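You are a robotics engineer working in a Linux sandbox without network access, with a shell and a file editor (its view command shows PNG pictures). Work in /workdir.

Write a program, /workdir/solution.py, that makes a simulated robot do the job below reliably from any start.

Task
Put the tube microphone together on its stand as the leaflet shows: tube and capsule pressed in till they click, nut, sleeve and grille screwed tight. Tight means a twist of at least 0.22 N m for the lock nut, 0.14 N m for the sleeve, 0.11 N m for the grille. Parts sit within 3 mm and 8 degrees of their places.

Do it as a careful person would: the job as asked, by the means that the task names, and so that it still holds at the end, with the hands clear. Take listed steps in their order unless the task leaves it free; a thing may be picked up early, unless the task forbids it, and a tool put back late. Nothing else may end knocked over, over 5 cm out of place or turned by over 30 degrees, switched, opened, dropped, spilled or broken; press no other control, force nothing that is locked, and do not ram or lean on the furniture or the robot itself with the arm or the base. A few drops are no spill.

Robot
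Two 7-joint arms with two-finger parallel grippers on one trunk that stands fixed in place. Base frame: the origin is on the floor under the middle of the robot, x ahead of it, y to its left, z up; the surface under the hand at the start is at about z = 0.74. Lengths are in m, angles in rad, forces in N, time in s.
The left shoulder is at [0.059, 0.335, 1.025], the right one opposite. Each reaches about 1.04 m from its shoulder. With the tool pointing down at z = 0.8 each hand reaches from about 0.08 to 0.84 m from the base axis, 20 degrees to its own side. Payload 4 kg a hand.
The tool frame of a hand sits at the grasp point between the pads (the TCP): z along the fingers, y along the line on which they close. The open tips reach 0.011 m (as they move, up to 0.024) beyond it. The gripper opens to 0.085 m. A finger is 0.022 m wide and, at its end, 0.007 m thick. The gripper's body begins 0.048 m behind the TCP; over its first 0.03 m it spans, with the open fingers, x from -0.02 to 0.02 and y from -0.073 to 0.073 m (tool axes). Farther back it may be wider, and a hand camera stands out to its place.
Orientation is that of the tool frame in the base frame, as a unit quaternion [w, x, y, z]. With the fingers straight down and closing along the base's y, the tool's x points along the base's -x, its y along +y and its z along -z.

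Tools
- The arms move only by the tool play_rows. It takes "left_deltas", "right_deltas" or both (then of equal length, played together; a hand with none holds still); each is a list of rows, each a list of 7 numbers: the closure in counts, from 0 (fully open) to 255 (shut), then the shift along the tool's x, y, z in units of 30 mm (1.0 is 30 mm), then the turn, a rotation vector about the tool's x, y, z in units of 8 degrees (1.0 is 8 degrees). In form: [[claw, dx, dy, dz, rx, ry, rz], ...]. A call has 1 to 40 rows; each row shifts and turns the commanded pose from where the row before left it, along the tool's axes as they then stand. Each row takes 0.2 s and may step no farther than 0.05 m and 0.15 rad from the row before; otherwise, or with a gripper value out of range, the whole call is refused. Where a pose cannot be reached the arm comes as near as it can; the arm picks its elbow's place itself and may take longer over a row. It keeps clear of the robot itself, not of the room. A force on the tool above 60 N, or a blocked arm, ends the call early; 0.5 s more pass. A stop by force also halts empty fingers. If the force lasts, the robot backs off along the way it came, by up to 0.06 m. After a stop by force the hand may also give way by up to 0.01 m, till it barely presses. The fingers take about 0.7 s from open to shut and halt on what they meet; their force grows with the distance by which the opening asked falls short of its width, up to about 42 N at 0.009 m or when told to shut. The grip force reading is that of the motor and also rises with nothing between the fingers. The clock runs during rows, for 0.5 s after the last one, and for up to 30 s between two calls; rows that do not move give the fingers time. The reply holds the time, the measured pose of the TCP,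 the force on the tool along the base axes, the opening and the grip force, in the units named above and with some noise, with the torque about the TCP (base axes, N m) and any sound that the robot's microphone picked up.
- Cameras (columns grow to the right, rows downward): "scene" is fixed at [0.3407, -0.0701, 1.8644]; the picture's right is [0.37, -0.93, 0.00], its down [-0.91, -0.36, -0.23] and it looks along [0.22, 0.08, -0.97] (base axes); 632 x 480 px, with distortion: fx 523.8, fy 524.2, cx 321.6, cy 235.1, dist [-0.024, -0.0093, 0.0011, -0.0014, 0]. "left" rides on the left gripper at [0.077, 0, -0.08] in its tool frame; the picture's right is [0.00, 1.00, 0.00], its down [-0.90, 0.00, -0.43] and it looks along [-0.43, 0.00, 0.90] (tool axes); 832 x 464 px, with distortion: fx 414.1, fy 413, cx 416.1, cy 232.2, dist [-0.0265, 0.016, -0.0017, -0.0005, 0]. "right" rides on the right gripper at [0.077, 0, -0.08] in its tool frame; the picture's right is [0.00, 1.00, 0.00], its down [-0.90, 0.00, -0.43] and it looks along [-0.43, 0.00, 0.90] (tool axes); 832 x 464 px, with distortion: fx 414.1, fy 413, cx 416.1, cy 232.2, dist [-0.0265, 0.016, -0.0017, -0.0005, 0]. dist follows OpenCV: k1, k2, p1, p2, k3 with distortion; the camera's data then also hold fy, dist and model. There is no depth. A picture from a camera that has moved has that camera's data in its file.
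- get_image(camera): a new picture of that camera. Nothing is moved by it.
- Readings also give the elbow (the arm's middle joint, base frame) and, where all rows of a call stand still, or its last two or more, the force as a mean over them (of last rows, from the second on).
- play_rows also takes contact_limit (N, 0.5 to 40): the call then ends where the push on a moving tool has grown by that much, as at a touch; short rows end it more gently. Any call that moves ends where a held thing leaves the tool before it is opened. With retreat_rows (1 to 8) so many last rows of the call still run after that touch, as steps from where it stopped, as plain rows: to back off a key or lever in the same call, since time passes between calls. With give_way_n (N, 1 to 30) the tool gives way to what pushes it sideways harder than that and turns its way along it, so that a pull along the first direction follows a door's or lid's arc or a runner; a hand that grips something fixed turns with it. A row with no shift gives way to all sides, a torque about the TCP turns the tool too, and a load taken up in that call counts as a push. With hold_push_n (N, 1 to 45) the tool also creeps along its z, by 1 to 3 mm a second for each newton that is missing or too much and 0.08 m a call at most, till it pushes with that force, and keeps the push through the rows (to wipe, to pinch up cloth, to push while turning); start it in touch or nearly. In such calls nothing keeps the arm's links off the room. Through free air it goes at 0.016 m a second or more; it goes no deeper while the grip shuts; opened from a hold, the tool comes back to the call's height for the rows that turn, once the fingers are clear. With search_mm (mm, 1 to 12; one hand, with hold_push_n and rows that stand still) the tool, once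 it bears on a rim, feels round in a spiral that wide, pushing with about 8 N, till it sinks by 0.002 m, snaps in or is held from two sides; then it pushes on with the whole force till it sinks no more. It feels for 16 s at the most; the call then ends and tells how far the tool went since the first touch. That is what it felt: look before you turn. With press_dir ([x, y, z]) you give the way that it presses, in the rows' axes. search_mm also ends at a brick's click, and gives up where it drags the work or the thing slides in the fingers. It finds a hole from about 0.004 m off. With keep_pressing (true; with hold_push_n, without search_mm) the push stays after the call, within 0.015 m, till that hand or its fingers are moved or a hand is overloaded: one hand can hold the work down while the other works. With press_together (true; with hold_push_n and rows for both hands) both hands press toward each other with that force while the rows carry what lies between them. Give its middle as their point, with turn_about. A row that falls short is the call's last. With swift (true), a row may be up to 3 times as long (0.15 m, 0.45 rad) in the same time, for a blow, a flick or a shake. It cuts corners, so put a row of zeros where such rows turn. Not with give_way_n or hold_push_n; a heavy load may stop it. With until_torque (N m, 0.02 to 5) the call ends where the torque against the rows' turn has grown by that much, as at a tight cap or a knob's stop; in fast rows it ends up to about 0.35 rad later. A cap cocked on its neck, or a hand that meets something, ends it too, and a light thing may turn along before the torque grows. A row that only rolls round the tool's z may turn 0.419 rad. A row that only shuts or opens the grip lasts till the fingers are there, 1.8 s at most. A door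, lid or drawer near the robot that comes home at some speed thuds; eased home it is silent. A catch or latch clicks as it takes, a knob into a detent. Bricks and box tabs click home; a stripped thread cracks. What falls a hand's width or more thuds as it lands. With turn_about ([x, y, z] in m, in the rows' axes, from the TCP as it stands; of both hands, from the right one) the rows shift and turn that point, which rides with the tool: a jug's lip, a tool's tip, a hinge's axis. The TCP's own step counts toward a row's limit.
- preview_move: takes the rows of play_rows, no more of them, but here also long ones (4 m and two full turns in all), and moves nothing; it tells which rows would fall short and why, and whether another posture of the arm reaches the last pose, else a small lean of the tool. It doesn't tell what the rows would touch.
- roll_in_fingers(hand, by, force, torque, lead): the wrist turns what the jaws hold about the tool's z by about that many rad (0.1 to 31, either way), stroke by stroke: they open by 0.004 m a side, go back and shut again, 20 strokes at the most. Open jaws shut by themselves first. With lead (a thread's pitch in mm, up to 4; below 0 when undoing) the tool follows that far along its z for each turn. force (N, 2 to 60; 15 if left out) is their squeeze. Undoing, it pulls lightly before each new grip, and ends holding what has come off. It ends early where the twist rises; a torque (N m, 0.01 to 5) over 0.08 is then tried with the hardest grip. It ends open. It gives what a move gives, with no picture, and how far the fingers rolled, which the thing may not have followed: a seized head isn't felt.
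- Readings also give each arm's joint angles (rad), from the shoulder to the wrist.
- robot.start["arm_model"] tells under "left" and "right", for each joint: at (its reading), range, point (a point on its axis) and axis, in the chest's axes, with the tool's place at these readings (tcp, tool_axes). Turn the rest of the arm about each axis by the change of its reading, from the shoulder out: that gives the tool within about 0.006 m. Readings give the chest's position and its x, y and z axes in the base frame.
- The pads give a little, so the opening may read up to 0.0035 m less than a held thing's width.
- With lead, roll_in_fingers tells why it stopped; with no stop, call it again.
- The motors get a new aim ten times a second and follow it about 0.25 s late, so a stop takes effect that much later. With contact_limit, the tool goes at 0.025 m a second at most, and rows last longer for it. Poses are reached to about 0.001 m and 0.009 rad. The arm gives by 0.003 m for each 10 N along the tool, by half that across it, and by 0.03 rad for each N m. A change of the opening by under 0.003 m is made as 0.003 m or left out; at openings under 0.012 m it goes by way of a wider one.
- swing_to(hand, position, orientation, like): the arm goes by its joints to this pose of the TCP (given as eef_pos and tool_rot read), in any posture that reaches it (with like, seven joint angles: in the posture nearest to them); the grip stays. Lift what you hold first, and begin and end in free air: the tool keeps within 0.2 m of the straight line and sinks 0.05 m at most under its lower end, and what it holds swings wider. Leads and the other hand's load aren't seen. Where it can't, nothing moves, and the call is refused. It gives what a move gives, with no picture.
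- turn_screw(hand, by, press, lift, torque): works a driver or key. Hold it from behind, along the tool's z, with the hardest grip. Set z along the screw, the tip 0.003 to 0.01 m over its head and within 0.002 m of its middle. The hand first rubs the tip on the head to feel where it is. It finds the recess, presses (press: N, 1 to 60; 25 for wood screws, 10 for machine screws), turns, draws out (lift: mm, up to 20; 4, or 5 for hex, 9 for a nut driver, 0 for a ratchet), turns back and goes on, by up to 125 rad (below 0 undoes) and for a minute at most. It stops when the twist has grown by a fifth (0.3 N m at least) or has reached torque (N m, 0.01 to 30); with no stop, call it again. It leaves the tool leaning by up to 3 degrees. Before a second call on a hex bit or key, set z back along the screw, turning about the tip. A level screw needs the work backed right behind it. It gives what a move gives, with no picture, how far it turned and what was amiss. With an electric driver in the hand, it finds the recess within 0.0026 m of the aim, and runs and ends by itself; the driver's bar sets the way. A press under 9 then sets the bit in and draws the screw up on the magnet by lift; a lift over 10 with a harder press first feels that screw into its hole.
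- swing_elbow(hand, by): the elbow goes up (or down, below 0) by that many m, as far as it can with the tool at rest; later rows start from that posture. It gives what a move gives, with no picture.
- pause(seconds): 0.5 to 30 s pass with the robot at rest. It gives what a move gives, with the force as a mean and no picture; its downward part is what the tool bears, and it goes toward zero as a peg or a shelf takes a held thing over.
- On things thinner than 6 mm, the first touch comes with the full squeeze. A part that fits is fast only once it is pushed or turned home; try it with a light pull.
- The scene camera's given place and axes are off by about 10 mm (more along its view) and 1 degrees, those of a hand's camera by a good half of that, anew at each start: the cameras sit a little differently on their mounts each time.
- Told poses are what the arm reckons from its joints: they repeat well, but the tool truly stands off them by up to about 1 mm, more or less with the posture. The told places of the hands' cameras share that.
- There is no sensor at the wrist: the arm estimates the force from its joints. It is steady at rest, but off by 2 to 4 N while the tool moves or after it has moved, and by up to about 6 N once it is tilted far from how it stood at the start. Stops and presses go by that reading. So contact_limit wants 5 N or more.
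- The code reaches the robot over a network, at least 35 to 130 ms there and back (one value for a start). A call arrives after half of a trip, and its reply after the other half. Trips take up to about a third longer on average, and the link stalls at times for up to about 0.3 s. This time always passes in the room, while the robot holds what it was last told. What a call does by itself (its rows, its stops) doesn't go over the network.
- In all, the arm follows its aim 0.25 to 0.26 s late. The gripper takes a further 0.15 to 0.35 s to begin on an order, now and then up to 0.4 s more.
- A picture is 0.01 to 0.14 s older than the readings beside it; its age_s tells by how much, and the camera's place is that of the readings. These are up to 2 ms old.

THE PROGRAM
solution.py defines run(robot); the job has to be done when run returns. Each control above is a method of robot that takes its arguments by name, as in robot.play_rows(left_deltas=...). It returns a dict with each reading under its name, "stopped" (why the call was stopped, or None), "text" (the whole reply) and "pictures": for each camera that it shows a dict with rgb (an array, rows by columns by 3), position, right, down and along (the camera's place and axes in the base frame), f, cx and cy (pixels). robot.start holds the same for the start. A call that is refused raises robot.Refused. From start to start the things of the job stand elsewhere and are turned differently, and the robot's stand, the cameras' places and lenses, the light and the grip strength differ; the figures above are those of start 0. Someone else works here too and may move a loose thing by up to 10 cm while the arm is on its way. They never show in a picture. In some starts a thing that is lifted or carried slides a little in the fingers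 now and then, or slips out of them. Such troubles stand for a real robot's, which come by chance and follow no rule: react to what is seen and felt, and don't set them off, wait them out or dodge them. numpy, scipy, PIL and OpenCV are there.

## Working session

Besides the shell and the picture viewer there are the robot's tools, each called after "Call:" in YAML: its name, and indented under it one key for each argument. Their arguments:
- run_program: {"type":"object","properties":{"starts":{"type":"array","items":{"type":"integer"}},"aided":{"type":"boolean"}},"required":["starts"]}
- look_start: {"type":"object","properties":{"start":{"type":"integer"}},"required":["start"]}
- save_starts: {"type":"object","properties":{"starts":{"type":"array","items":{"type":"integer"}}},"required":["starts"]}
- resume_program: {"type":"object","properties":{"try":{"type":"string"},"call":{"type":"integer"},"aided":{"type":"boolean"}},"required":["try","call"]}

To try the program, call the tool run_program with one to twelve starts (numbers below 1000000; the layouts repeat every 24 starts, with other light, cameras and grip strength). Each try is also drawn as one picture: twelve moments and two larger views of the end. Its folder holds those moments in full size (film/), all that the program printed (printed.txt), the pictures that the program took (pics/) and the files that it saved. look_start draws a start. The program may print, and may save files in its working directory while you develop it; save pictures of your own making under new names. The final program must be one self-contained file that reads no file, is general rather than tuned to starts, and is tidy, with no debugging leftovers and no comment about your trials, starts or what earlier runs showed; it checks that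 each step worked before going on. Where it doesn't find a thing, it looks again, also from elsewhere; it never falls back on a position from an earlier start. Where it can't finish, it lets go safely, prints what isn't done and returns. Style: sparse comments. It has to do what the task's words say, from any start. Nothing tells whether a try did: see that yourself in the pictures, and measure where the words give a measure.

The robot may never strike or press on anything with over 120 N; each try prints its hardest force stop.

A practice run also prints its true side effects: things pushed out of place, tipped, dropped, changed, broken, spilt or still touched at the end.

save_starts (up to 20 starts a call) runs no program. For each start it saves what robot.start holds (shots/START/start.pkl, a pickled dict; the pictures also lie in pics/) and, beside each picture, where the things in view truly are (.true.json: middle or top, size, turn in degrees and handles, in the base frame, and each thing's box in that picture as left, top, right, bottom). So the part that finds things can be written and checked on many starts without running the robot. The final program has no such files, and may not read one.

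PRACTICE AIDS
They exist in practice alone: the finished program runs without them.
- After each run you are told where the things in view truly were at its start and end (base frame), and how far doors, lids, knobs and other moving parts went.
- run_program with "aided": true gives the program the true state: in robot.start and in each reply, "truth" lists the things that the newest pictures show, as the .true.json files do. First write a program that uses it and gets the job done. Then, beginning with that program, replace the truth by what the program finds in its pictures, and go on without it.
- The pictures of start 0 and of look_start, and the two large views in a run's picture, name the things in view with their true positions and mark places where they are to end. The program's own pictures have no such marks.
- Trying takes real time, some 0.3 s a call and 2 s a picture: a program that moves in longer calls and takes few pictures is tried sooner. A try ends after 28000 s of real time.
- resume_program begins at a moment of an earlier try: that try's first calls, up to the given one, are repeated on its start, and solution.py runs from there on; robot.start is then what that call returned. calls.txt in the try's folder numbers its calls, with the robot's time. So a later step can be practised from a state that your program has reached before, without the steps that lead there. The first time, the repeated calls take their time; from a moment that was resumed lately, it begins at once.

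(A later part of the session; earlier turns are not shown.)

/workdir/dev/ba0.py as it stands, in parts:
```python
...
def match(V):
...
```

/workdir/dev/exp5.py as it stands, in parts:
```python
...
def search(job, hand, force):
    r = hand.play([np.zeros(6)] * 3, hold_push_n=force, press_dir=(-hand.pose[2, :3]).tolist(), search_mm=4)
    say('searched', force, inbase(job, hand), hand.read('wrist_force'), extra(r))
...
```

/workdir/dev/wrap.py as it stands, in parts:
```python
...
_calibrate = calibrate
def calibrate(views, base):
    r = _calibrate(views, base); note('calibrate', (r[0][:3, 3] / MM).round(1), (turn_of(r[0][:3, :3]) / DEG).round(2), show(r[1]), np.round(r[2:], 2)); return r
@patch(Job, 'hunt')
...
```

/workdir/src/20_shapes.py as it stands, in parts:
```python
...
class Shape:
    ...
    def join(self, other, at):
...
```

```bash
cd /workdir; sed -i 's/^def calibrate(views, base):/def calibrate(views, base, mount):/; s/_calibrate(views, base)/_calibrate(views, base, mount)/' dev/wrap.py; python3 - <<'E'
import glob,re,collections
for f in sorted(glob.glob('runs/02[2-9]*/log.txt')+glob.glob('runs/03[1237]*/log.txt')):
    part=None; ev=[]; prev=''
    for l in open(f):
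        m=re.match(r'\s+== (\w+)',l)
        if m: part=m[1]
        if l.startswith('#') and 'left the tool' in l: ev.append((part,l.split()[1],re.search(r'w=\S+ g=\S+',prev)[0] if 'g=' in prev else '',re.search(r'w=\S+ g=\S+',l)[0]))
        if l.startswith('#') and 'g=' in l: prev=l
    print(f.split('/')[1],ev)
E
```

```text
022_start0 [('ring', 'play_rows', 'w=0.0525 g=0.1', 'w=0.0252 g=3.4')]
022_start18 [('ring', 'play_rows', 'w=0.0524 g=0.1', 'w=0.0288 g=0.0')]
023_start0 [('ring', 'play_rows', 'w=0.0525 g=0.0', 'w=0.0187 g=17.5')]
024_start0 []
025_start30 []
025_start31 [('ring', 'play_rows', 'w=0.0241 g=13.7', 'w=0.0245 g=0.0'), ('ring', 'play_rows', 'w=0.0526 g=0.1', 'w=0.0256 g=3.2'), ('ring', 'play_rows', 'w=0.0256 g=3.2', 'w=0.0252 g=9.3')]
025_start36 [('ring', 'play_rows', 'w=0.0525 g=0.1', 'w=0.0248 g=2.5'), ('nut', 'swing_to', 'w=0.0281 g=40.9', 'w=0.0159 g=0.0')]
027_start245 []
027_start254 [('sleeve', 'swing_to', 'w=0.0337 g=8.3', 'w=0.0354 g=0.0'), ('sleeve', 'swing_to', 'w=0.0347 g=9.6', 'w=0.0347 g=0.1'), ('sleeve', 'swing_to', 'w=0.034 g=7.0', 'w=0.0354 g=0.0'), ('sleeve', 'swing_to', 'w=0.034 g=8.2', 'w=0.0347 g=0.1')]
027_start256 [('sleeve', 'play_rows', 'w=0.0455 g=40.7', 'w=0.0344 g=0.0')]
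027_start260 []
028_start256 []
029_start242 []
029_start247 [('ring', 'play_rows', 'w=0.0525 g=0.1', 'w=0.0252 g=3.6')]
029_start252 []
029_start263 [('ring', 'play_rows', 'w=0.0524 g=0.0', 'w=0.0247 g=3.7')]
029_start278 []
029_start284 []
031_start241 [('ring', 'play_rows', 'w=0.0524 g=0.1', 'w=0.0249 g=2.4')]
031_start243 [('capsule', 'swing_to', 'w=0.0236 g=47.3', 'w=0.0124 g=0.0')]
031_start244 [('body', 'play_rows', 'w=0.046 g=43.2', 'w=0.0344 g=0.1'), ('grille', 'play_rows', 'w=0.0456 g=44.4', 'w=0.034 g=0.1')]
031_start248 []
031_start249 [('ring', 'play_rows', 'w=0.0251 g=2.3', 'w=0.0338 g=0.0')]
031_start266 []
032_start250 [('ring', 'play_rows', 'w=0.0524 g=0.0', 'w=0.0248 g=4.3')]
032_start251 [('ring', 'play_rows', 'w=0.0525 g=0.1', 'w=0.0257 g=4.0'), ('grille', 'play_rows', 'w=0.0455 g=49.0', 'w=0.034 g=0.0')]
032_start253 [('ring', 'play_rows', 'w=0.0525 g=0.1', 'w=0.02 g=24.0'), ('ring', 'swing_to', 'w=0.0245 g=2.2', 'w=0.0235 g=0.0')]
032_start255 []
032_start257 [('ring', 'play_rows', 'w=0.0524 g=0.2', 'w=0.0251 g=3.6'), ('grille', 'swing_to', 'w=0.0456 g=43.4', 'w=0.0346 g=0.1')]
032_start272 []
033_start259 [('mount', 'swing_to', 'w=0.0539 g=42.8', 'w=0.0411 g=0.1')]
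033_start261 [('ring', 'play_rows', 'w=0.0524 g=0.0', 'w=0.0248 g=2.6')]
033_start262 []
033_start264 [('ring', 'play_rows', 'w=0.0524 g=0.1', 'w=0.0196 g=18.0'), ('ring', 'play_rows', 'w=0.0524 g=0.1', 'w=0.0328 g=1.1'), ('nut', 'play_rows', 'w=0.0275 g=36.3', 'w=0.0165 g=0.1')]
033_start265 [('nut', 'play_rows', 'w=0.0282 g=38.0', 'w=0.016 g=0.1')]
033_start267 [('ring', 'play_rows', 'w=0.0521 g=0.0', 'w=0.0252 g=5.2')]
037_start336 [('mount', 'swing_to', 'w=0.0539 g=39.8', 'w=0.0407 g=0.1'), ('grille', 'play_rows', 'w=0.0455 g=40.2', 'w=0.0341 g=0.0')]
037_start347 [('ring', 'play_rows', 'w=0.0232 g=14.2', 'w=0.0241 g=0.1'), ('mount', 'swing_to', 'w=0.0524 g=44.4', 'w=0.0412 g=0.1')]
037_start353 [('ring', 'play_rows', 'w=0.0252 g=1.9', 'w=0.024 g=0.0')]
037_start355 []
037_start357 [('ring', 'swing_to', 'w=0.0252 g=4.0', 'w=0.024 g=0.0'), ('ring', 'play_rows', 'w=0.0248 g=2.9', 'w=0.0248 g=1.8'), ('sleeve', 'swing_to', 'w=0.0456 g=45.2', 'w=0.0344 g=0.0')]
037_start358 [('sleeve', 'play_rows', 'w=0.0456 g=38.9', 'w=0.0344 g=0.1')]
```

```bash
cd /workdir; python3 - <<'E'
import glob,re,collections
for f in sorted(glob.glob('runs/02[2-9]*/log.txt')+glob.glob('runs/03[1-7]*/log.txt')):
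    seq=[]; on=False
    for l in open(f):
        if l.startswith('#') and 'g=' in l:
            m=re.search(r'w=(\S+) g=(\S+)',l); s=f"{float(m[1])*1000:.1f}/{m[2]}"+('!' if 'left the tool' in l else '')
            if 'claw 183 sum [0. 0. 0. 0. 0. 0.]' in l: seq.append(s); on=True
            elif on: seq.append('L:'+s if 'contact_limit=30' in l else 'x:'+s); on=False; seq.append('|')
    print(f.split('/')[1],' '.join(seq))
E
```

```text
022_start0 
022_start18 
023_start0 18.7/17.5! x:52.5/0.0 | 24.7/4.4 L:24.7/3.8 | 23.9/0.0 x:24.4/0.1 |
024_start0 
025_start30 23.5/3.6 L:23.5/4.1 |
025_start31 24.1/13.7 L:24.5/0.0! | 25.6/3.2! 25.2/9.3! L:24.5/5.1 |
025_start36 24.8/2.5! 24.8/2.7 L:24.8/2.3 |
027_start245 24.8/3.0 L:24.8/2.7 |
027_start254 24.1/5.1 L:24.5/4.9 |
027_start256 24.4/0.0 x:52.2/0.1 | 25.5/4.7 L:25.5/4.4 |
027_start260 24.1/5.3 L:24.4/5.5 |
028_start256 
029_start242 33.5/0.1 x:52.6/0.1 | 25.4/5.3 L:25.4/5.4 |
029_start247 25.2/3.6! 25.2/3.7 L:25.2/3.5 |
029_start252 23.9/3.4 L:23.9/3.5 |
029_start263 24.7/3.7! 24.7/3.4 L:24.7/3.2 |
029_start278 24.7/5.8 L:24.7/5.6 |
029_start284 24.2/4.5 L:24.2/4.6 |
031_start241 24.9/2.4! 24.4/2.4 L:24.4/3.0 |
031_start243 23.2/5.0 L:23.2/4.4 |
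031_start244 19.5/22.2 x:52.7/0.1 | 24.4/3.2 L:24.4/3.3 |
031_start248 24.0/4.1 L:24.0/4.1 |
031_start249 25.5/3.5 L:25.5/3.3 |
031_start266 25.6/3.8 L:25.6/4.2 |
032_start250 24.8/4.3! 24.8/2.7 L:24.8/3.2 |
032_start251 25.7/4.0! 25.1/4.4 L:25.1/3.7 |
032_start253 20.0/24.0! 24.8/0.5 x:52.5/0.1 | 24.5/2.8 L:24.5/2.2 | 25.3/4.1 L:25.3/4.1 | 26.5/21.5 x:42.0/0.2 |
032_start255 24.1/3.4 L:24.1/3.7 |
032_start257 25.1/3.6! 25.1/3.5 L:25.1/3.7 |
032_start272 25.2/2.2 L:25.2/3.2 |
033_start259 25.5/3.4 L:25.5/3.5 | 24.0/0.1 x:36.1/0.0 | 25.3/3.3 L:25.3/3.6 |
033_start261 25.2/2.9 L:25.2/2.7 | 23.9/0.0 x:36.0/0.0 | 24.4/0.1 x:24.4/0.1 | 24.8/2.6! 24.4/2.1 L:24.4/1.6 |
033_start262 24.4/4.8 L:24.4/4.1 | 24.1/0.1 x:36.1/0.2 | 24.1/3.9 L:24.1/4.4 |
033_start264 19.6/18.0! 24.9/1.4 L:24.9/1.4 | 24.4/0.0 x:36.3/0.0 | 32.8/1.1! 25.3/3.4 L:25.3/3.3 |
033_start265 22.1/22.4 x:52.8/0.0 | 25.3/3.5 L:25.3/4.3 | 23.7/0.1 x:35.5/0.0 | 25.3/4.1 L:25.3/4.1 |
033_start267 24.0/3.5 L:24.0/3.4 | 24.0/0.1 x:36.0/0.0 | 25.2/5.2! 25.2/4.8 L:25.2/4.6 |
034_start251 23.8/6.5 L:23.8/5.6 |
034_start257 25.1/3.7! 25.1/3.6 L:25.1/3.2 |
034_start259 25.5/3.3 L:25.5/3.2 |
034_start261 
034_start262 24.4/4.6 L:24.4/4.2 |
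034_start264 19.1/17.9! 24.9/1.1 x:52.4/0.0 | 26.4/10.7! 25.3/4.5 L:24.9/4.8 |
035_start262 
036_start264 
037_start336 24.0/4.7 L:24.0/4.2 |
037_start347 23.2/14.2 L:24.1/0.1! | 24.4/2.6 L:24.4/2.1 |
037_start353 25.2/1.9 L:24.0/0.0! | 24.8/2.6 L:24.8/2.9 |
037_start355 25.5/3.9 L:25.5/3.8 |
037_start357 25.2/3.8 L:25.2/3.4 | 24.8/2.0 L:24.8/2.7 | 25.2/5.0 L:25.2/5.2 |
037_start358 25.7/3.2 L:25.7/3.3 |
```

```bash
cd /workdir; awk '/== filter/{f=1} f' runs/037_start336/log.txt | grep -v -E "swing_to|get_image" | cut -c1-190 | head -90; for r in 032_start253 037_start355; do echo $r; awk '/== filter/{f=1} f' runs/$r/log.txt | grep -E "lowered|seated|RECOVER"; done
```

```text
  == filter real 1455s
  plan filter 0.9 left (75, 0) direct open 36 1s
#436 play_rows 1 rows claw 147 sum [0. 0. 0. 0. 0. 0.] t=1258.6 pos=[0.6748, 0.0836, 1.014] F=[1.1, -0.1, -3.2] T=[-0.09, 0.06, -0.06] w=0.0361 g=0.1
  spot holder [ 762.2 -168.5  739.6] z=[-0.  0.  1.] hx=-4.3 moved [-0.7 -0.8 -0. ] 0.2 sup 0.63 col 0.94 [0.63]
  spot filter in holder True 0.57
  plan filter 0.0 left (75, 0) direct open 36 0s
#441 play_rows 2 rows claw 147 sum [ 0.   -0.03  1.29 -0.01 -0.04  0.02] contact_limit=10 t=1270.7 pos=[0.7113, -0.1741, 0.8512] F=[-1.4, 0.1, 0.0] T=[0.2, -0.3, -0.27] w=0.0361 g=0.1
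  spot holder [ 762.6 -168.4  739.6] z=[-0.  0.  1.] hx=-4.2 moved [ 0.5  0.1 -0. ] 0.1 sup 0.49 col 0.92 [0.49]
  spot filter in holder True 0.53
#443 play_rows 5 rows claw 147 sum [ 0.    0.    1.35  0.01  0.   -0.  ] contact_limit=8 t=1273.2 pos=[0.7505, -0.17, 0.8406] F=[0.6, -2.3, -1.4] T=[0.31, -0.42, 0.02] w=0.0361 g=0.2
#444 play_rows 1 rows claw 255 sum [0. 0. 0. 0. 0. 0.] t=1274.6 pos=[0.7502, -0.1702, 0.8404] F=[0.8, -2.3, -1.4] T=[0.32, -0.41, 0.02] w=0.0123 g=39.8
#445 play_rows 7 rows claw 255 sum [ 1.59 -0.01 -0.43 -0.01 -0.02 -0.  ] contact_limit=30 t=1277.1 pos=[0.7502, -0.1705, 0.8905] F=[-0.3, -0.6, -0.4] T=[0.28, -0.37, -0.21] w=0.0123 g=39.5
  held filter slid [-0.5  0.2 -0.1] turned [-0.   0.  -0.1] sup [0.35 0.38]
  base moved [ 0.4  0.1 -0.1] -0.71 sup [0.33 0.39]  
  held filter slid [-0.1 -0.1  0.1] turned [ 0.  0. -0.] sup [0.32 0.3 ]
  base moved [-0.2  0.2  0.2] -0.49 sup [0.34 0.39]  
#454 play_rows 3 rows claw 255 sum [-0.89 -0.01  0.23 -0.06 -0.    0.02] contact_limit=10 t=1295.4 pos=[0.6964, 0.1077, 0.8888] F=[-0.3, -2.4, -4.4] T=[-0.25, 0.0, 0.11] w=0.0123 g=40.1
  held filter slid [ 0.   0.1 -0. ] turned [ 0. -0. -0.] sup [0.27 0.32]
  base moved [-0.3  0.4  0.5] -0.47 sup [0.36 0.52]  
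#456 play_rows 1 rows claw 255 sum [-0.28 -0.01  0.07 -0.06  0.    0.02] contact_limit=10 t=1297.5 pos=[0.6964, 0.1079, 0.8803] F=[-1.1, -2.4, -4.2] T=[-0.27, 0.0, 0.2] w=0.0123 g=39.9
#457 play_rows 21 rows claw 255 sum [-1.    0.    0.27  0.    0.    0.  ] contact_limit=6 t=1299.5 pos=[0.6967, 0.1077, 0.8763] F=[-0.3, -1.5, -2.7] T=[-0.3, 0.02, 0.08] w=0.0123 g=39.7 | ["
  lowered filter 21.4
  held filter slid [ 0.1  0.  -0. ] turned [-0.  0. -0.] sup [0.27 0.3 ]
#459 play_rows 19 rows claw 255 sum [-0.89 -0.01  0.23  0.    0.01  0.01] contact_limit=9 t=1301.8 pos=[0.6968, 0.1081, 0.8763] F=[-0.2, -1.3, -2.2] T=[-0.25, 0.02, 0.02] w=0.0123 g=40.0 | [
  lowered filter 21.5
#460 play_rows 3 rows claw 255 sum [0. 0. 0. 0. 0. 0.] hold_push_n=9 press_dir=[-0.965, 0.0, 0.261] search_mm=4 t=1306.6 pos=[0.6972, 0.1119, 0.8678] F=[-1.4, -0.6, -3.0] T=[-0.4, -0.05, 0.0
#461 play_rows 28 rows claw 255 sum [-0.88 -0.02  0.21  0.    0.    0.  ] contact_limit=26.0 t=1312.8 pos=[0.6974, 0.1116, 0.8608] F=[-6.2, 1.2, 20.9] T=[-0.16, 0.31, 0.06] w=0.0128 g=40.0
#462 play_rows 4 rows claw 255 sum [ 0.66  0.01 -0.14 -0.03  0.08  0.07] t=1314.2 pos=[0.6971, 0.1114, 0.8604] F=[-0.4, -2.3, -6.5] T=[-0.29, -0.12, 0.11] w=0.0128 g=39.6
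#463 play_rows 1 rows claw 177 sum [0. 0. 0. 0. 0. 0.] t=1315.4 pos=[0.6966, 0.1118, 0.8617] F=[0.4, -1.0, -2.3] T=[-0.04, -0.03, 0.0] w=0.0264 g=0.1
#464 play_rows 3 rows claw 177 sum [ 0.03  0.03 -1.68 -0.   -0.01  0.04] contact_limit=10 t=1318.0 pos=[0.6984, 0.1611, 0.8746] F=[0.9, -2.0, -5.2] T=[-0.4, -0.05, -0.15] w=0.0264 g=0.0
  seated filter [ 0.1 -0.4  3. ] z=[ 0.    -0.001  1.   ] hx=1.1 sup 0.22 col 0.98 1 False
  base moved [-0.1 -0.6  0.2] 0.09 sup [0.33 0.38]  
  seated filter [-0.2 -0.   6. ] z=[-0.001 -0.003  1.   ] hx=-8.5 sup 0.14 col 0.94 2 False
  seated filter [-0.9 -0.9  5.8] z=[-0.029  0.001  1.   ] hx=1.8 sup 0.44 col 0.99 2 True
  base moved [ 0.7  0.2 -0.5] -0.02 sup [0.33 0.38]  
#479 play_rows 1 rows claw 255 sum [0. 0. 0. 0. 0. 0.] t=1347.0 pos=[0.6907, 0.0959, 1.0444] F=[0.9, -1.1, -1.6] T=[0.13, 0.07, -0.01] w=0.0 g=29.0
#480 play_rows 2 rows claw 255 sum [-0.23 -0.01  1.2  -0.   -0.    0.  ] contact_limit=10 t=1349.0 pos=[0.6916, 0.0961, 1.0072] F=[1.2, -0.7, -1.4] T=[0.22, 0.12, 0.02] w=0.0 g=29.5
#481 play_rows 14 rows claw 255 sum [-0.14 -0.    0.65  0.    0.    0.  ] contact_limit=6 t=1352.5 pos=[0.6907, 0.0939, 0.9936] F=[1.3, -4.0, -0.6] T=[0.23, 0.15, -0.05] w=0.0 g=29.8 | ["sto
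  lowered None -0.0
#482 play_rows 18 rows claw 255 sum [-0.13 -0.    0.58  0.    0.    0.  ] contact_limit=31.0 t=1356.7 pos=[0.6934, 0.0934, 0.9934] F=[0.3, -4.2, 18.7] T=[0.3, 0.07, -0.04] w=0.0 g=29.3
#483 play_rows 3 rows claw 255 sum [ 0.22 -0.   -0.55  0.05  0.13 -0.05] t=1357.9 pos=[0.6937, 0.0933, 0.9933] F=[0.0, -5.2, 0.7] T=[0.22, 0.18, -0.09] w=0.0 g=29.4
#484 play_rows 3 rows claw 255 sum [ 0.3  -0.08 -1.65  0.   -0.15  0.02] contact_limit=10 t=1360.5 pos=[0.6929, 0.0984, 1.0432] F=[2.1, -0.7, -0.5] T=[0.11, 0.19, -0.03] w=0.0 g=29.4
#485 play_rows 1 rows claw 105 sum [0. 0. 0. 0. 0. 0.] t=1361.9 pos=[0.6931, 0.0982, 1.043] F=[2.0, -0.1, -0.7] T=[0.05, 0.12, 0.0] w=0.0495 g=0.1
  seated filter [-0.   0.  -3.1] z=[-0.001  0.001  1.   ] hx=9.4 sup 0.05 col 0.25 NO 1 False
  base moved [-0.3 -0.   0.1] 0.05 sup [0.31 0.35]  
  seated filter [-1.  -0.8 10.5] z=[0.001 0.003 1.   ] hx=2.6 sup 0.19 col 0.98 2 False
  seated filter [-3.6  2.2  5.2] z=[-0.013  0.007  1.   ] hx=1.0 sup 0.31 col 0.99 2 True
  RECOVER it does not go home
#497 play_rows 3 rows claw 105 sum [-0.02  0.02 -1.66  0.    0.02  0.01] contact_limit=15 t=1394.0 pos=[0.5665, 0.0521, 0.927] F=[0.1, -1.2, 0.5] T=[0.32, -0.37, -0.09] w=0.0495 g=0.1
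#498 pause seconds=0.5 t=1395.1
  == filter real 1575s
  plan filter 0.9 left (75, 0) direct open 36 1s
#499 play_rows 1 rows claw 147 sum [0. 0. 0. 0. 0. 0.] t=1397.3 pos=[0.5668, 0.0524, 0.9267] F=[0.1, -1.0, 0.5] T=[0.3, -0.37, -0.11] w=0.0363 g=0.2
  hunt filter [ 946.2 -211.5  746. ] z=[-0.922  0.387  0.   ] hx=-54.5 sup 0.06 col 0.97 NO
  spot filter [692.4 106.2 766.5] z=[ 0.026 -0.025  0.999] hx=-96.9 moved [-3.8 10.4 -1.3] 6.1 sup 0.20 col 0.97 [0.2]
  plan filter -0.3 left (75, 0) direct open 36 0s
#505 play_rows 2 rows claw 147 sum [-0.05 -0.02  1.09  0.06 -0.23 -0.14] contact_limit=10 t=1415.3 pos=[0.6798, 0.1506, 0.8757] F=[-0.8, -3.1, -2.4] T=[0.14, -0.22, 0.14] w=0.0363 g=0.1
  spot filter [692.1 102.5 765.5] z=[ 0.051 -0.005  0.999] hx=-101.6 moved [-0.3 -3.7 -1. ] 5.1 sup 0.25 col 0.97 [0.25]
#507 play_rows 5 rows claw 147 sum [-0.02 -0.13  1.41 -0.63  0.1  -0.05] contact_limit=8 t=1417.8 pos=[0.6936, 0.1133, 0.8627] F=[-1.1, -0.7, -1.7] T=[-0.02, -0.11, 0.02] w=0.0363 g=0.0
#508 play_rows 1 rows claw 255 sum [0. 0. 0. 0. 0. 0.] t=1419.2 pos=[0.6937, 0.1135, 0.863] F=[-1.0, -0.7, -1.4] T=[-0.03, -0.13, 0.04] w=0.0128 g=39.8
#509 play_rows 7 rows claw 255 sum [ 1.6   0.1  -0.46 -0.   -0.01  0.04] contact_limit=30 t=1421.8 pos=[0.6937, 0.1132, 0.9127] F=[-1.3, -2.2, -3.0] T=[0.0, -0.23, 0.18] w=0.0128 g=39.4
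  held filter slid [-0.2 -0.5  6.4] turned [-0.4  2.   0.4] sup [0.32 0.2 ]
  base moved [ 0.  -0.  -0.2] 0.07 sup [0.34 0.4 ]  
  held filter slid [-0.4 -0.1  0.5] turned [ 0.   0.1 -0. ] sup [0.35 0.34]
  base moved [-0.4  0.3  0.5] -0.06 sup [0.34 0.48]  
#514 play_rows 3 rows claw 255 sum [-0.87  0.01  0.24 -0.01 -0.01  0.01] contact_limit=10 t=1429.0 pos=[0.6923, 0.1106, 0.8918] F=[-1.1, -2.3, -2.6] T=[0.0, -0.14, 0.11] w=0.0128 g=39.8
  held filter slid [ 0.3  0.  -0.3] turned [-0. -0. -0.] sup [0.31 0.27]
  base moved [-0.   0.1  0.2] -0.09 sup [0.38 0.52]  
#516 play_rows 1 rows claw 255 sum [-0.29 -0.    0.09 -0.01  0.    0.01] contact_limit=10 t=1431.2 pos=[0.6922, 0.1106, 0.8829] F=[-0.4, -0.9, -2.6] T=[-0.08, -0.18, -0.01] w=0.0128 g=40.0
#517 play_rows 21 rows claw 255 sum [-0.99  0.    0.3   0.    0.    0.  ] contact_limit=6 t=1433.1 pos=[0.6923, 0.1105, 0.8796] F=[-0.6, -1.0, -1.2] T=[-0.09, -0.14, 0.03] w=0.0128 g=40.2 | 
  lowered filter 21.8
  held filter slid [-0.4  0.1  0.4] turned [ 0.6  0.  -0.1] sup [0.29 0.3 ]
#519 play_rows 19 rows claw 255 sum [-0.87 -0.01  0.26  0.   -0.05 -0.01] contact_limit=9 t=1435.5 pos=[0.6922, 0.1109, 0.8796] F=[-0.4, -1.4, -0.9] T=[-0.1, -0.09, -0.04] w=0.0128 g=40.0 | 
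  lowered filter 21.3
#520 play_rows 3 rows claw 255 sum [0. 0. 0. 0. 0. 0.] hold_push_n=9 press_dir=[-0.957, 0.002, 0.289] search_mm=4 t=1440.2 pos=[0.6892, 0.111, 0.8709] F=[0.1, -1.1, -2.9] T=[-0.3, -0.1, -0.1
#521 play_rows 28 rows claw 255 sum [-0.87  0.01  0.26  0.    0.    0.  ] contact_limit=26.0 t=1446.4 pos=[0.6903, 0.111, 0.8574] F=[-4.9, 2.4, 15.8] T=[-0.06, 0.23, -0.03] w=0.0128 g=39.5
#522 play_rows 3 rows claw 255 sum [ 0.45 -0.04 -0.12 -0.03  0.04  0.01] t=1447.6 pos=[0.6908, 0.1106, 0.8575] F=[-1.7, 0.2, -3.1] T=[-0.11, -0.07, 0.08] w=0.0128 g=40.2
#523 play_rows 1 rows claw 177 sum [0. 0. 0. 0. 0. 0.] t=1449.0 pos=[0.6906, 0.1099, 0.8586] F=[-0.5, -0.8, -2.5] T=[-0.1, -0.17, -0.04] w=0.0264 g=0.0
#524 play_rows 3 rows claw 177 sum [ 0.05  0.   -1.64  0.03 -0.01  0.01] contact_limit=10 t=1451.6 pos=[0.6804, 0.156, 0.8736] F=[-1.0, -2.1, -2.5] T=[0.06, -0.23, 0.22] w=0.0264 g=0.2
  seated filter [-0.1  0.1 -0.6] z=[-0.001  0.001  1.   ] hx=-5.1 sup 0.07 col 0.98 NO 1 False
  base moved [-0.  -0.6 -0.1] 0.46 sup [0.28 0.34]  
  seated filter [ 0.4 -0.3 -0.7] z=[ 0.003 -0.001  1.   ] hx=-1.1 sup 0.21 col 0.99 2 False
  seated filter [ 0.9 -1.3 -0.7] z=[ 0.002 -0.     1.   ] hx=0.6 sup 0.31 col 0.99 2 True
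  RECOVER None
#531 play_rows 1 rows claw 176 sum [0. 0. 0. 0. 0. 0.] t=1467.3 pos=[0.6584, 0.1265, 0.9525] F=[0.0, -0.6, -2.0] T=[0.0, -0.23, -0.05] w=0.0264 g=0.1
#532 play_rows 3 rows claw 176 sum [ 0.01  0.01 -1.67  0.01 -0.01  0.04] contact_limit=15 t=1469.9 pos=[0.6401, 0.1374, 0.9977] F=[2.8, -0.8, -1.6] T=[0.27, 0.15, -0.02] w=0.0264 g=0.1
032_start253
  lowered filter 20.3
  lowered filter 19.8
  seated filter [0.2 0.4 8.4] z=[-0.001 -0.002  1.   ] hx=5.8 sup 0.12 col 0.83 1 False
  seated filter [0.1 0.1 6.5] z=[ 0.001 -0.002  1.   ] hx=7.7 sup 0.09 col 0.85 2 False
  seated filter [-1.6  3.3  9.5] z=[-0.009  0.013  1.   ] hx=2.7 sup 0.22 col 0.94 2 True
  RECOVER it is not on its seat
  lowered filter 16.0
  seated filter [ 0.3 -0.2  1.3] z=[ 0.001 -0.004  1.   ] hx=0.4 sup 0.48 col 0.87 1 False
  RECOVER None
037_start355
  lowered filter 20.4
  lowered filter 20.4
  seated filter [-0.  -0.2 -2.2] z=[-0.003  0.001  1.   ] hx=-5.0 sup 0.12 col 0.97 1 False
  seated filter [ 0.1 -0.5 -1.7] z=[-0.004 -0.006  1.   ] hx=-1.6 sup 0.16 col 0.99 2 False
  seated filter [ 1.5 -1.8 -1.5] z=[-0.015 -0.009  1.   ] hx=0.7 sup 0.39 col 0.99 2 True
  RECOVER None
```

```bash
cd /workdir; ls; wc -l src/*; cat dev/build.py
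```

```text
dev
pics
runs
shots
solution.py
src
start0
tab.py
   134 src/10_geom.py
   196 src/20_shapes.py
   263 src/30_vision.py
   203 src/35_find.py
   384 src/40_arm.py
   348 src/50_plan.py
   294 src/55_scout.py
   463 src/60_job.py
  2285 total
import sys,glob,base64
src=''.join(open(f).read() for f in sorted(glob.glob('/workdir/src/*.py')))
if len(sys.argv)>1:
    st=[a for a in sys.argv[1:] if a.endswith('.pkl')]
    src+=f'\nSTATE={[base64.b64encode(open(f,"rb").read()) for f in st]!r}\n'+open('/workdir/dev/wrap.py').read()
    for a in sys.argv[1:]:
        if a.endswith('.py'): src+='\n'+open(a).read()
compile(src,'solution.py','exec')
open('/workdir/solution.py','w').write(src)
```

```bash
cd /workdir; cat src/60_job.py | sed -n 1,420p
```

```text
# ---------------------------------------------------------------- the job

class Thread:
    """Where a screwed part is gripped (mm), its turns, the push that keeps what is below from spinning, and its twist."""

    def __init__(self, low, bite, turns, push, twist):
        self.low, self.bite, self.turns, self.push, self.twist = low * MM, bite * MM, turns, push, twist


THREADS = {"nut": Thread(4, 8, 6, 5, 0.22), "sleeve": Thread(60, 10, 3, 18, 0.14), "grille": Thread(20, 10, 3, 17, 0.11)}
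PLUGS = ("tube", "capsule")
ASIDES = (0, 0, 5, -5, 9, -9)
SIDE_VIEWS = {(0.09, 0.08, 0): 0, (0.06, 0.04, 0): 1, (0.09, 0.14, 0.04): 0.5}  # aside, back, down: cost
SQUEEZE, HOME = 12 * MM, 2.5 * MM
STIFFNESS = 1400  # N for each m by which the commanded pose lies beyond a firm stop
FAST, SLOW = 0.4, 0.05  # rad a row
STEPS = {"ring": "rubber ring on the spigot", "mount": "shock mount on the post", "nut": "lock nut screwed tight",
         "body": "body in the cup", "tube": "tube pressed in", "sleeve": "sleeve screwed tight",
         "capsule": "capsule pressed in", "grille": "grille screwed tight", "filter": "pop filter in its socket"}


def orbit(local, angle):
    """The step that turns the tool about the z axis of the frame in which its pose is given."""
    change = inv(local) @ spin(Z, angle) @ local
    return np.r_[change[:3, 3], turn_of(change[:3, :3])]


class Job(Scout):
    def __init__(self, robot):
        super().__init__(robot)
        self.done, self.last_place = [], np.array([0.6, 0, TABLE])
        self.dislike, self.choice, self.wound, self.reseated = collections.Counter(), None, 0, set()

    def assemble(self):
        self.persist("survey", self.explore)
        for name in PARTS:
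            self.dislike.clear()
            self.persist(name, lambda: self.work_on(name))
            self.done.append(name)

    def persist(self, title, step):
        """Takes a step until it tells that it is done, and gets the hands free after each trouble."""
        for _ in range(12):
            try:
                if step():
                    return
            except Trouble as trouble:
                print(f"{title}: {trouble}; trying again")
                self.dislike[self.choice] += 1.5 * isinstance(trouble, Unreachable)
                self.recover()
        raise Trouble(f"no success with the {title}")

    def work_on(self, name):
        """Takes the next step with a part; tells whether that finished it."""
        bench, holding = self.bench, [hand for hand in self.hands if hand.cargo]
        for lost in ("base", name):
            if lost in bench.missing:
                self.find(lost, bench.poses[lost][:3, 3] if lost in bench.poses else self.last_place)
        if name in bench.fitted:
            home = self.inspect(self.nearest_hand(bench.seat(name)[:3, 3]), name)
        elif holding:
            home = self.place(holding[0])
        else:
            plan = self.approach(name)
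            self.pick(name, plan)
            if not plan.place:
                self.put_down(plan.hand)
                return False
            home = self.place(plan.hand)
        if name in THREADS:
            self.screw(name)
        elif not home or name in PLUGS and not self.clicked():
            self.push_home(name)
        return True

    def recover(self):
        """Gets the hands free, with whatever they still hold put down."""
        for hand in self.hands:
            if hand.cargo and hand.holds(hand.grasp.width):
                hand.slide(raised(hand.pose, 0.03 + PARTS[hand.cargo].sinks * self.over_seat(hand)), contact_limit=15)
                with contextlib.suppress(Trouble):
                    self.put_down(hand)
                    continue
            if hand.cargo and not hand.holds(hand.grasp.width):
                self.lose(hand)
            if not hand.cargo and hand.side not in self.parked:
                hand.grip(max(hand.asked, hand.width + 0.012 * hand.holds(hand.width)))
                hand.slide(backed(hand.pose, 0.05), contact_limit=15)

    def over_seat(self, hand):
        place = apply(inv(self.bench.seat(hand.cargo)) @ hand.pose, hand.held[:3, 3])
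        return norm(place[:2]) < 0.012 and place[2] < PARTS[hand.cargo].sinks + 0.015

    def lose(self, hand):
        """The part has left the fingers: it may be on its seat, or anywhere."""
        if self.over_seat(hand):
            self.bench.fitted[hand.cargo] = inv(self.bench.poses["base"]) @ self.bench.seat(hand.cargo)
        else:
            self.bench.missing.add(hand.cargo)
        self.last_place = hand.pose[:3, 3]
        hand.let_go(hand.grasp.width + 0.008)

    # ------------------------------------------------------------ picking up

    def choose(self, name, earlier):
        dislike = self.dislike.copy()
        if earlier:
            dislike[self.choice] -= 0.5
        unsure = name in PLUGS and stands(self.bench.poses[name])  # its ends can be told apart only where it lies
        plan = Plan() if unsure else plan_transfer(self.hands, self.bench, name, dislike)
        if plan.cost > 3.5:
            shift = plan_shift(self.hands, self.bench, name, dislike)
            plan = shift if shift.cost + 1.5 < plan.cost else plan
        if not np.isfinite(plan.cost):
            self.bench.missing.add(name)
            raise Trouble("no way to grip it")
        self.choice = plan.hand.side, plan.grasp.key
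        return plan

    def confirm(self, name, view, reach, anywhere=False):
        if not self.spot(name, view, reach, anywhere):
            self.bench.missing.add(name)
            raise Trouble("it is not where it was")

    def middle_of(self, name):
        return apply(self.bench.poses[name], PARTS[name].middle)

    def orient_tube(self):
        """Looks squarely at the side of the tube, where its two ends can be told apart."""
        middle, poses = self.middle_of("tube"), self.bench.poses
        views = self.views_of(self.nearest_hand(middle), middle, 0.17, (0, 15), ("tube",), across=poses["tube"][:3, 2])
        if views:
            self.confirm("tube", views[-1], 8 * MM, anywhere=True)
            poses["tube"] = tube_way_round(poses["tube"], views)
        return middle if norm(self.middle_of("tube") - middle) > 0.025 else self.middle_of("tube")

    def approach(self, name):
        """Plans how to take a part, and plans again from a close look until the plan stands."""
        plan, oriented_at = None, np.zeros(3)
        for looks in range(5):
            if name == "tube" and norm(self.middle_of(name) - oriented_at) > 0.011:
                plan, oriented_at = None, self.orient_tube()
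                continue
            earlier, plan = plan, self.choose(name, plan)
            hand, stand_off = plan.hand, backed(plan.pick.tool, STAND_OFF)
            hand.grip(plan.pick.opening)
            off, askew = apart(hand.pose, stand_off)
            if not earlier or off > 0.02 or askew > 0.2:
                self.go(hand, stand_off, plan.pick.posture)
            if earlier and (off < 0.05 and askew < 0.7 or looks > 2):
                return plan
            view = hand.picture()
            self.confirm(name, view, 8 * MM, anywhere=True)
            for other, pose in list(self.bench.poses.items()):
                if other not in (name, "base") and SHAPES[other].hull.at(pose).distance(self.middle_of(name)) < 0.07:
                    self.spot(other, view, 3 * MM)
        raise Trouble("it does not stay in one place")

    def pick(self, name, plan):
        hand, bench, grasp, width = plan.hand, self.bench, plan.grasp, plan.grasp.width
        local = inv(bench.levelled(name)) @ plan.pick.tool
        hand.move(backed(plan.pick.tool, STAND_OFF / 2))
        self.confirm(name, hand.picture(), 3 * MM)
        tool = bench.levelled(name) @ local
        self.dislike[self.choice] += 1.5
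        if hand.slide(tool, step=0.01, contact_limit=8):
            raise Trouble("the hand touched something on its way")
        hand.move(tool, within=0.8 * MM)
        hand.grip(width - (4 * MM if name == "ring" or grasp.key[0] == "ends" else SQUEEZE))
        if not hand.holds(width):
            hand.grip(plan.pick.opening)
            raise Trouble("the fingers did not shut on it")
        self.dislike[self.choice] -= 1.5 if plan.place else 1
        if name in KEYED:
            grasp.tool = local
        hand.take(name, grasp, tool @ inv(grasp.tool))
        del bench.poses[name]
        if hand.slide(raised(hand.pose, 0.05), step=0.008, contact_limit=30):
            raise Trouble(f"it could not be lifted: {hand.reading['stopped']}")
        if not stands(hand.pose @ hand.held):
            self.glance(hand)

    def put_down(self, hand):
        name = hand.cargo
        for lift in (0, 0.008, 0.02):  # the fingertips may reach the table before the part does
            move = rate_lays(hand, self.bench, name, hand.grasp, hand.pose[:3, 3], lift)
            if np.isfinite(move.cost):
                break
        else:
            raise Trouble("no place to put it down")
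        self.go(hand, raised(move.tool, 0.05), move.posture)
        self.glance(hand)
        rest = move.tool @ inv(hand.grasp.tool)
        drop = apply(hand.pose @ hand.held, PARTS[name].middle)[2] - apply(rest, PARTS[name].middle)[2]
        self.lower(hand, raised(hand.pose, 0.003 - drop))
        self.bench.poses[name] = raised(rest, -lift)
        hand.let_go(move.opening)
        hand.move(backed(hand.pose, 0.05), within=5 * MM)

    # ------------------------------------------------------------ setting a part on its seat

    def place(self, hand):
        """Sets the held part on its seat and lets go; tells whether it is right down."""
        name, part = hand.cargo, PARTS[hand.cargo]
        for attempt in range(len(ASIDES) if name in KEYED else 3):
            move = cheapest(rate_places(hand, self.bench, name, hand.grasp, [self.bench.seat(name)],
                                        KEYED.get(name, ROUND), part.sinks + RISE))
            if not np.isfinite(move.cost):
                raise Trouble("the hand cannot bring it to its seat")
            tool = self.line_up(hand, move, attempt > 0)
            if tool is None:
                hand.move(raised(hand.pose, 0.04), within=5 * MM)
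                self.find("base", self.bench.poses["base"][:3, 3])
            elif self.feel_in(hand, tool, attempt):
                break
            else:
                hand.move(raised(tool, part.sinks + RISE), within=5 * MM)
        else:
            self.dislike[self.choice] += 1
            raise Trouble("it does not go onto its seat")
        if name in PLUGS and not self.clicked() or name == "filter":
            self.press(hand, tool, 25 if name in PLUGS else 20)
        if not hand.holds(hand.grasp.width):
            raise Trouble("it has left the fingers")
        self.bench.fitted[name] = inv(self.bench.poses["base"]) @ self.bench.seat(name)
        hand.let_go(move.opening)
        hand.move(backed(hand.pose, 0.05), within=5 * MM)
        self.wound = 0
        return self.inspect(hand, name, hand.picture(), part.proud if name in THREADS else HOME)

    def line_up(self, hand, move, doubt):
        """Brings the held part just over its seat; gives the tool's pose with it seated, or None if the base is gone."""
        name, part, views = hand.cargo, PARTS[hand.cargo], []
        aside = self.side_view(hand, raised(move.tool, part.sinks + RISE))
        if np.isfinite(aside.cost):
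            self.go(hand, aside.tool, aside.posture)
            views.append(self.glance(hand))
            if not self.sight_base(views, name):
                return None
        hover = raised(self.seating(hand, move.tool), part.sinks + RISE)
        self.go(hand, hover, move.posture)
        for height in (part.sinks + 0.012, part.sinks + 0.003):
            views.append(self.glance(hand, doubt))
            if not self.sight_base(views, name):
                return None
            tool = self.seating(hand, move.tool)
            hand.move(raised(tool, height), step=0.012, within=0.8 * MM)
        return tool

    def side_view(self, hand, hover):
        """A Move beside the pose over the seat, from where the camera sees the base past the held part."""
        tools = np.array([raised(hover, -down) @ frame((0, side * y, -back)) for y, back, down in SIDE_VIEWS for side in (1, -1)])
        paths, obstacles = np.stack([tools, (tools + hover) / 2, np.broadcast_to(hover, tools.shape)], 1), self.obstacles(hand)
        cost, postures = hand.rate(paths, obstacles)
        cost += np.where(hand.gap(np.nan_to_num(postures), obstacles) > 0.02, np.repeat([*SIDE_VIEWS.values()], 2), np.inf)
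        foot = np.r_[self.bench.seat(hand.cargo)[:2, 3], TABLE + 0.04]
        sights = np.array([apply(inv(tool @ CAMERA), foot) for tool in tools])
        cost += 1.5 * (np.abs(sights[:, :2]) > sights[:, 2:] * (0.9, 0.5)).any(1)
        return cheapest(Move(c, tool, hand.width, q) for c, tool, q in zip(cost, tools, postures))

    def seating(self, hand, near):
        """The tool pose, near a given one, at which the held part is on its seat."""
        seat = self.bench.seat(hand.cargo)
        angle = heading((inv(seat) @ near @ hand.held)[:3, 0])
        angle = min(KEYED.get(hand.cargo, [angle]), key=lambda option: abs(wrapped(option - angle)))
        tool = seat @ spin(Z, angle) @ inv(hand.held)
        if apart(tool, near)[1] > 12 * DEG:
            hand.grasp.tool = inv(hand.held)
            if not np.isfinite(rate_places(hand, self.bench, hand.cargo, hand.grasp, [seat], [angle], RISE)[0].cost):
                raise Trouble("it has turned too far in the fingers")
        return tool

    def lower(self, hand, tool, limit=6):
        """Down until the held part bears on something; gives how far above the pose the tool then is."""
        hand.slide(raised(tool, -0.006), step=0.0015, contact_limit=limit)
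        return hand.pose[2, 3] - tool[2, 3]

    def feel_in(self, hand, tool, attempt):
        """Lowers the held part and feels for its seat; tells whether it went in."""
        name, part = hand.cargo, PARTS[hand.cargo]
        hand.sounds = hand.other.sounds = ""

        def proud(slack=0):
            return hand.pose[2, 3] - tool[2, 3] > part.proud + slack and hand.holds(hand.grasp.width)

        if name == "filter" and ASIDES[attempt]:  # its foot is hardest to place by sight along the fingers
            tool = shifted(tool, unit(tool[:3, 2] * (1, 1, 0)) * ASIDES[attempt] * MM)
            hand.move(raised(tool, part.sinks + 0.003), within=0.8 * MM)
        self.lower(hand, tool)
        if proud():
            self.glance(hand, name == "mount")
            tool = raised(tool, self.seating(hand, tool)[2, 3] - tool[2, 3])
        if proud() and name == "mount":  # a harder push on its eye would only tip it in the fingers
            return False
        if proud():
            self.lower(hand, tool, 9)
        if not proud():
            return True
        felt = hand.play([np.zeros(6)] * 3, hold_push_n=9, press_dir=(-hand.pose[2, :3]).tolist(), search_mm=4)["stopped"]
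        return not proud(1.5 * MM * ("two sides" in (felt or "")))

    def inspect(self, hand, name, view=None, home=HOME):
        """Makes sure by sight that a part is on its seat, and tells whether it is right down; looks again if in doubt."""
        bench = self.bench
        if view and self.accept(name, self.sight_seated(name, [view], False), home):
            return True
        views = self.views_of(hand, apply(bench.seat(name), PARTS[name].middle), 0.2, (45, 45), (name,))
        if not views or not self.sight_base(views[:1], name):
            bench.missing.add("base")
            raise Trouble("the base is not where it was")
        sightings = [self.sight_seated(name, views, askew) for askew in (False, True)]
        for proud in (home, PARTS[name].proud):
            if any(self.accept(name, sighting, proud) for sighting in sightings):
                return proud == home
        del bench.fitted[name]
        self.last_place, sighting = bench.seat(name)[:3, 3], best_of(sightings)
        if sighting.credible:
            bench.poses[name] = sighting.pose
        else:
            bench.missing.add(name)
        raise Trouble("it is not on its seat")

    def accept(self, name, sighting, proud):
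        """If a sighting shows a part on its seat, notes how it sits there."""
        seat = self.bench.seat(name)
        off = inv(seat) @ sighting.pose
        askew = norm(turn_of(off[:3, :3])[:3 if name in KEYED else 2])
        if not sighting.credible or norm(off[:2, 3]) > 3 * MM or off[2, 3] > proud or askew > 5 * DEG:
            return False
        play = frame(off[:3, 3] * ((1, 1, 0) if name in ("mount", "body") else (0, 0, name in (*THREADS, "filter"))))
        self.bench.fitted[name] = inv(self.bench.poses["base"]) @ seat @ play @ spin(Z, heading(off[:3, 0]) * (name == "mount"))
        return True

    # ------------------------------------------------------------ pressing and screwing

    def clicked(self):
        return any(sound in self.hands[0].sounds for sound in ("snap", "click"))

    def press(self, hand, tool, *forces):
        """Pushes straight down to a pose's height with each of the forces in turn until it clicks, and eases off."""
        at_rest = hand.read("wrist_force")[2]
        for force in forces:
            more = max(force - hand.read("wrist_force")[2] + at_rest, 2)
            hand.sink(max(hand.pose[2, 3] - tool[2, 3], 0) + more / STIFFNESS, min(more + 6, 40))
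            if self.clicked():
                break
        hand.slide(hand.pose, step=0.006)

    def push_home(self, name):
        """Pushes on a seated part with the shut fingers; if that doesn't bring it down, it is to be taken off again."""
        bench, plan = self.bench, plan_push(self.hands, self.bench, name)
        if not np.isfinite(plan.cost):
            raise Trouble("no hand can push on it")
        hand, local = plan.hand, inv(bench.seat(name)) @ plan.pick.tool
        proud = bench.pose(name)[2, 3] - bench.seat(name)[2, 3]
        self.go(hand, raised(plan.pick.tool, 0.05), plan.pick.posture)
        self.sight_base([hand.picture()], name)
        hand.grip(0)
        tool = bench.seat(name) @ local
        hand.move(raised(tool, proud + 0.008), within=0.8 * MM)
        self.lower(hand, tool)
        if name not in PLUGS:
            self.press(hand, tool, 25)
        elif not self.clicked():
            self.press(hand, tool, 30, 44, 54)
        hand.move(raised(tool, 0.05), within=5 * MM)
        hand.grip(0.05)
        silent = name in PLUGS and not self.clicked()
        if not self.inspect(hand, name, hand.picture()) or silent and name not in self.reseated:
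            self.reseated.add(name)
            bench.poses[name] = bench.pose(name)
            del bench.fitted[name]
            raise Trouble("it does not go home")
        if silent:
            print(f"the {name} is pressed fully home, but no click was heard")

    def screw(self, name):
        """Runs a part down its thread and tightens it."""
        thread = THREADS[name]
        plan = plan_strokes(self.hands, self.bench, name, thread.low, thread.bite)
        if not np.isfinite(plan.cost):
            raise Trouble("no hand can turn it")
        hand = plan.hand
        hand.grip(plan.pick.opening)
        self.go(hand, backed(plan.pick.tool, 0.05), plan.pick.posture)
        if not self.sight_base([hand.picture()], None):
            self.bench.missing.add("base")
            raise Trouble("the base is not where it was")
        start = self.bench.seat(name) @ plan.grasp.tool
        if hand.slide(start, step=0.01, contact_limit=8):
            raise Trouble("the hand touched something on its way")
        while (left := thread.turns * 2 * np.pi - 0.6 - self.wound) > 0.3:
            self.wound += max(self.stroke(plan, start, left, FAST, thread.push, 0.6)[0], 0.3)
        tight = self.tighten(plan, start, thread)
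        hand.move(backed(start, 0.05), within=5 * MM)
        if not self.inspect(hand, name, hand.picture()):
            self.wound = 0
            raise Trouble("it has not gone down its thread")
        if not tight:
            raise Trouble("it does not get tight")

    def tighten(self, plan, start, thread):
        """Turns slowly until more than the twist asked for has stopped the hand twice running, then a little more."""
        stalled = False
        for attempt in range(15):
            push, before = thread.push + 2.5 * (attempt // 5), stalled
            stalled = self.stroke(plan, start, 0.5 if before else 1.35, SLOW, push, max(thread.twist + 0.04, 0.17))[1]
            if stalled and before:
                self.stroke(plan, start, 0.3, SLOW, push, 0.7)
                return True
        return False

    def stroke(self, plan, start, most, speed, push, twist):
        """Grips, turns while pushing down, lets go and turns back. Gives the angle, and whether the twist ended it."""
        hand, local, width = plan.hand, plan.grasp.tool, plan.grasp.width
        fastest, still = 0.14 if plan.grasp.key else FAST, [np.zeros(6)]
        speed = min(speed, fastest)
        angle = min(most, plan.place, 31 / (1 / speed + 1 / fastest))
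```

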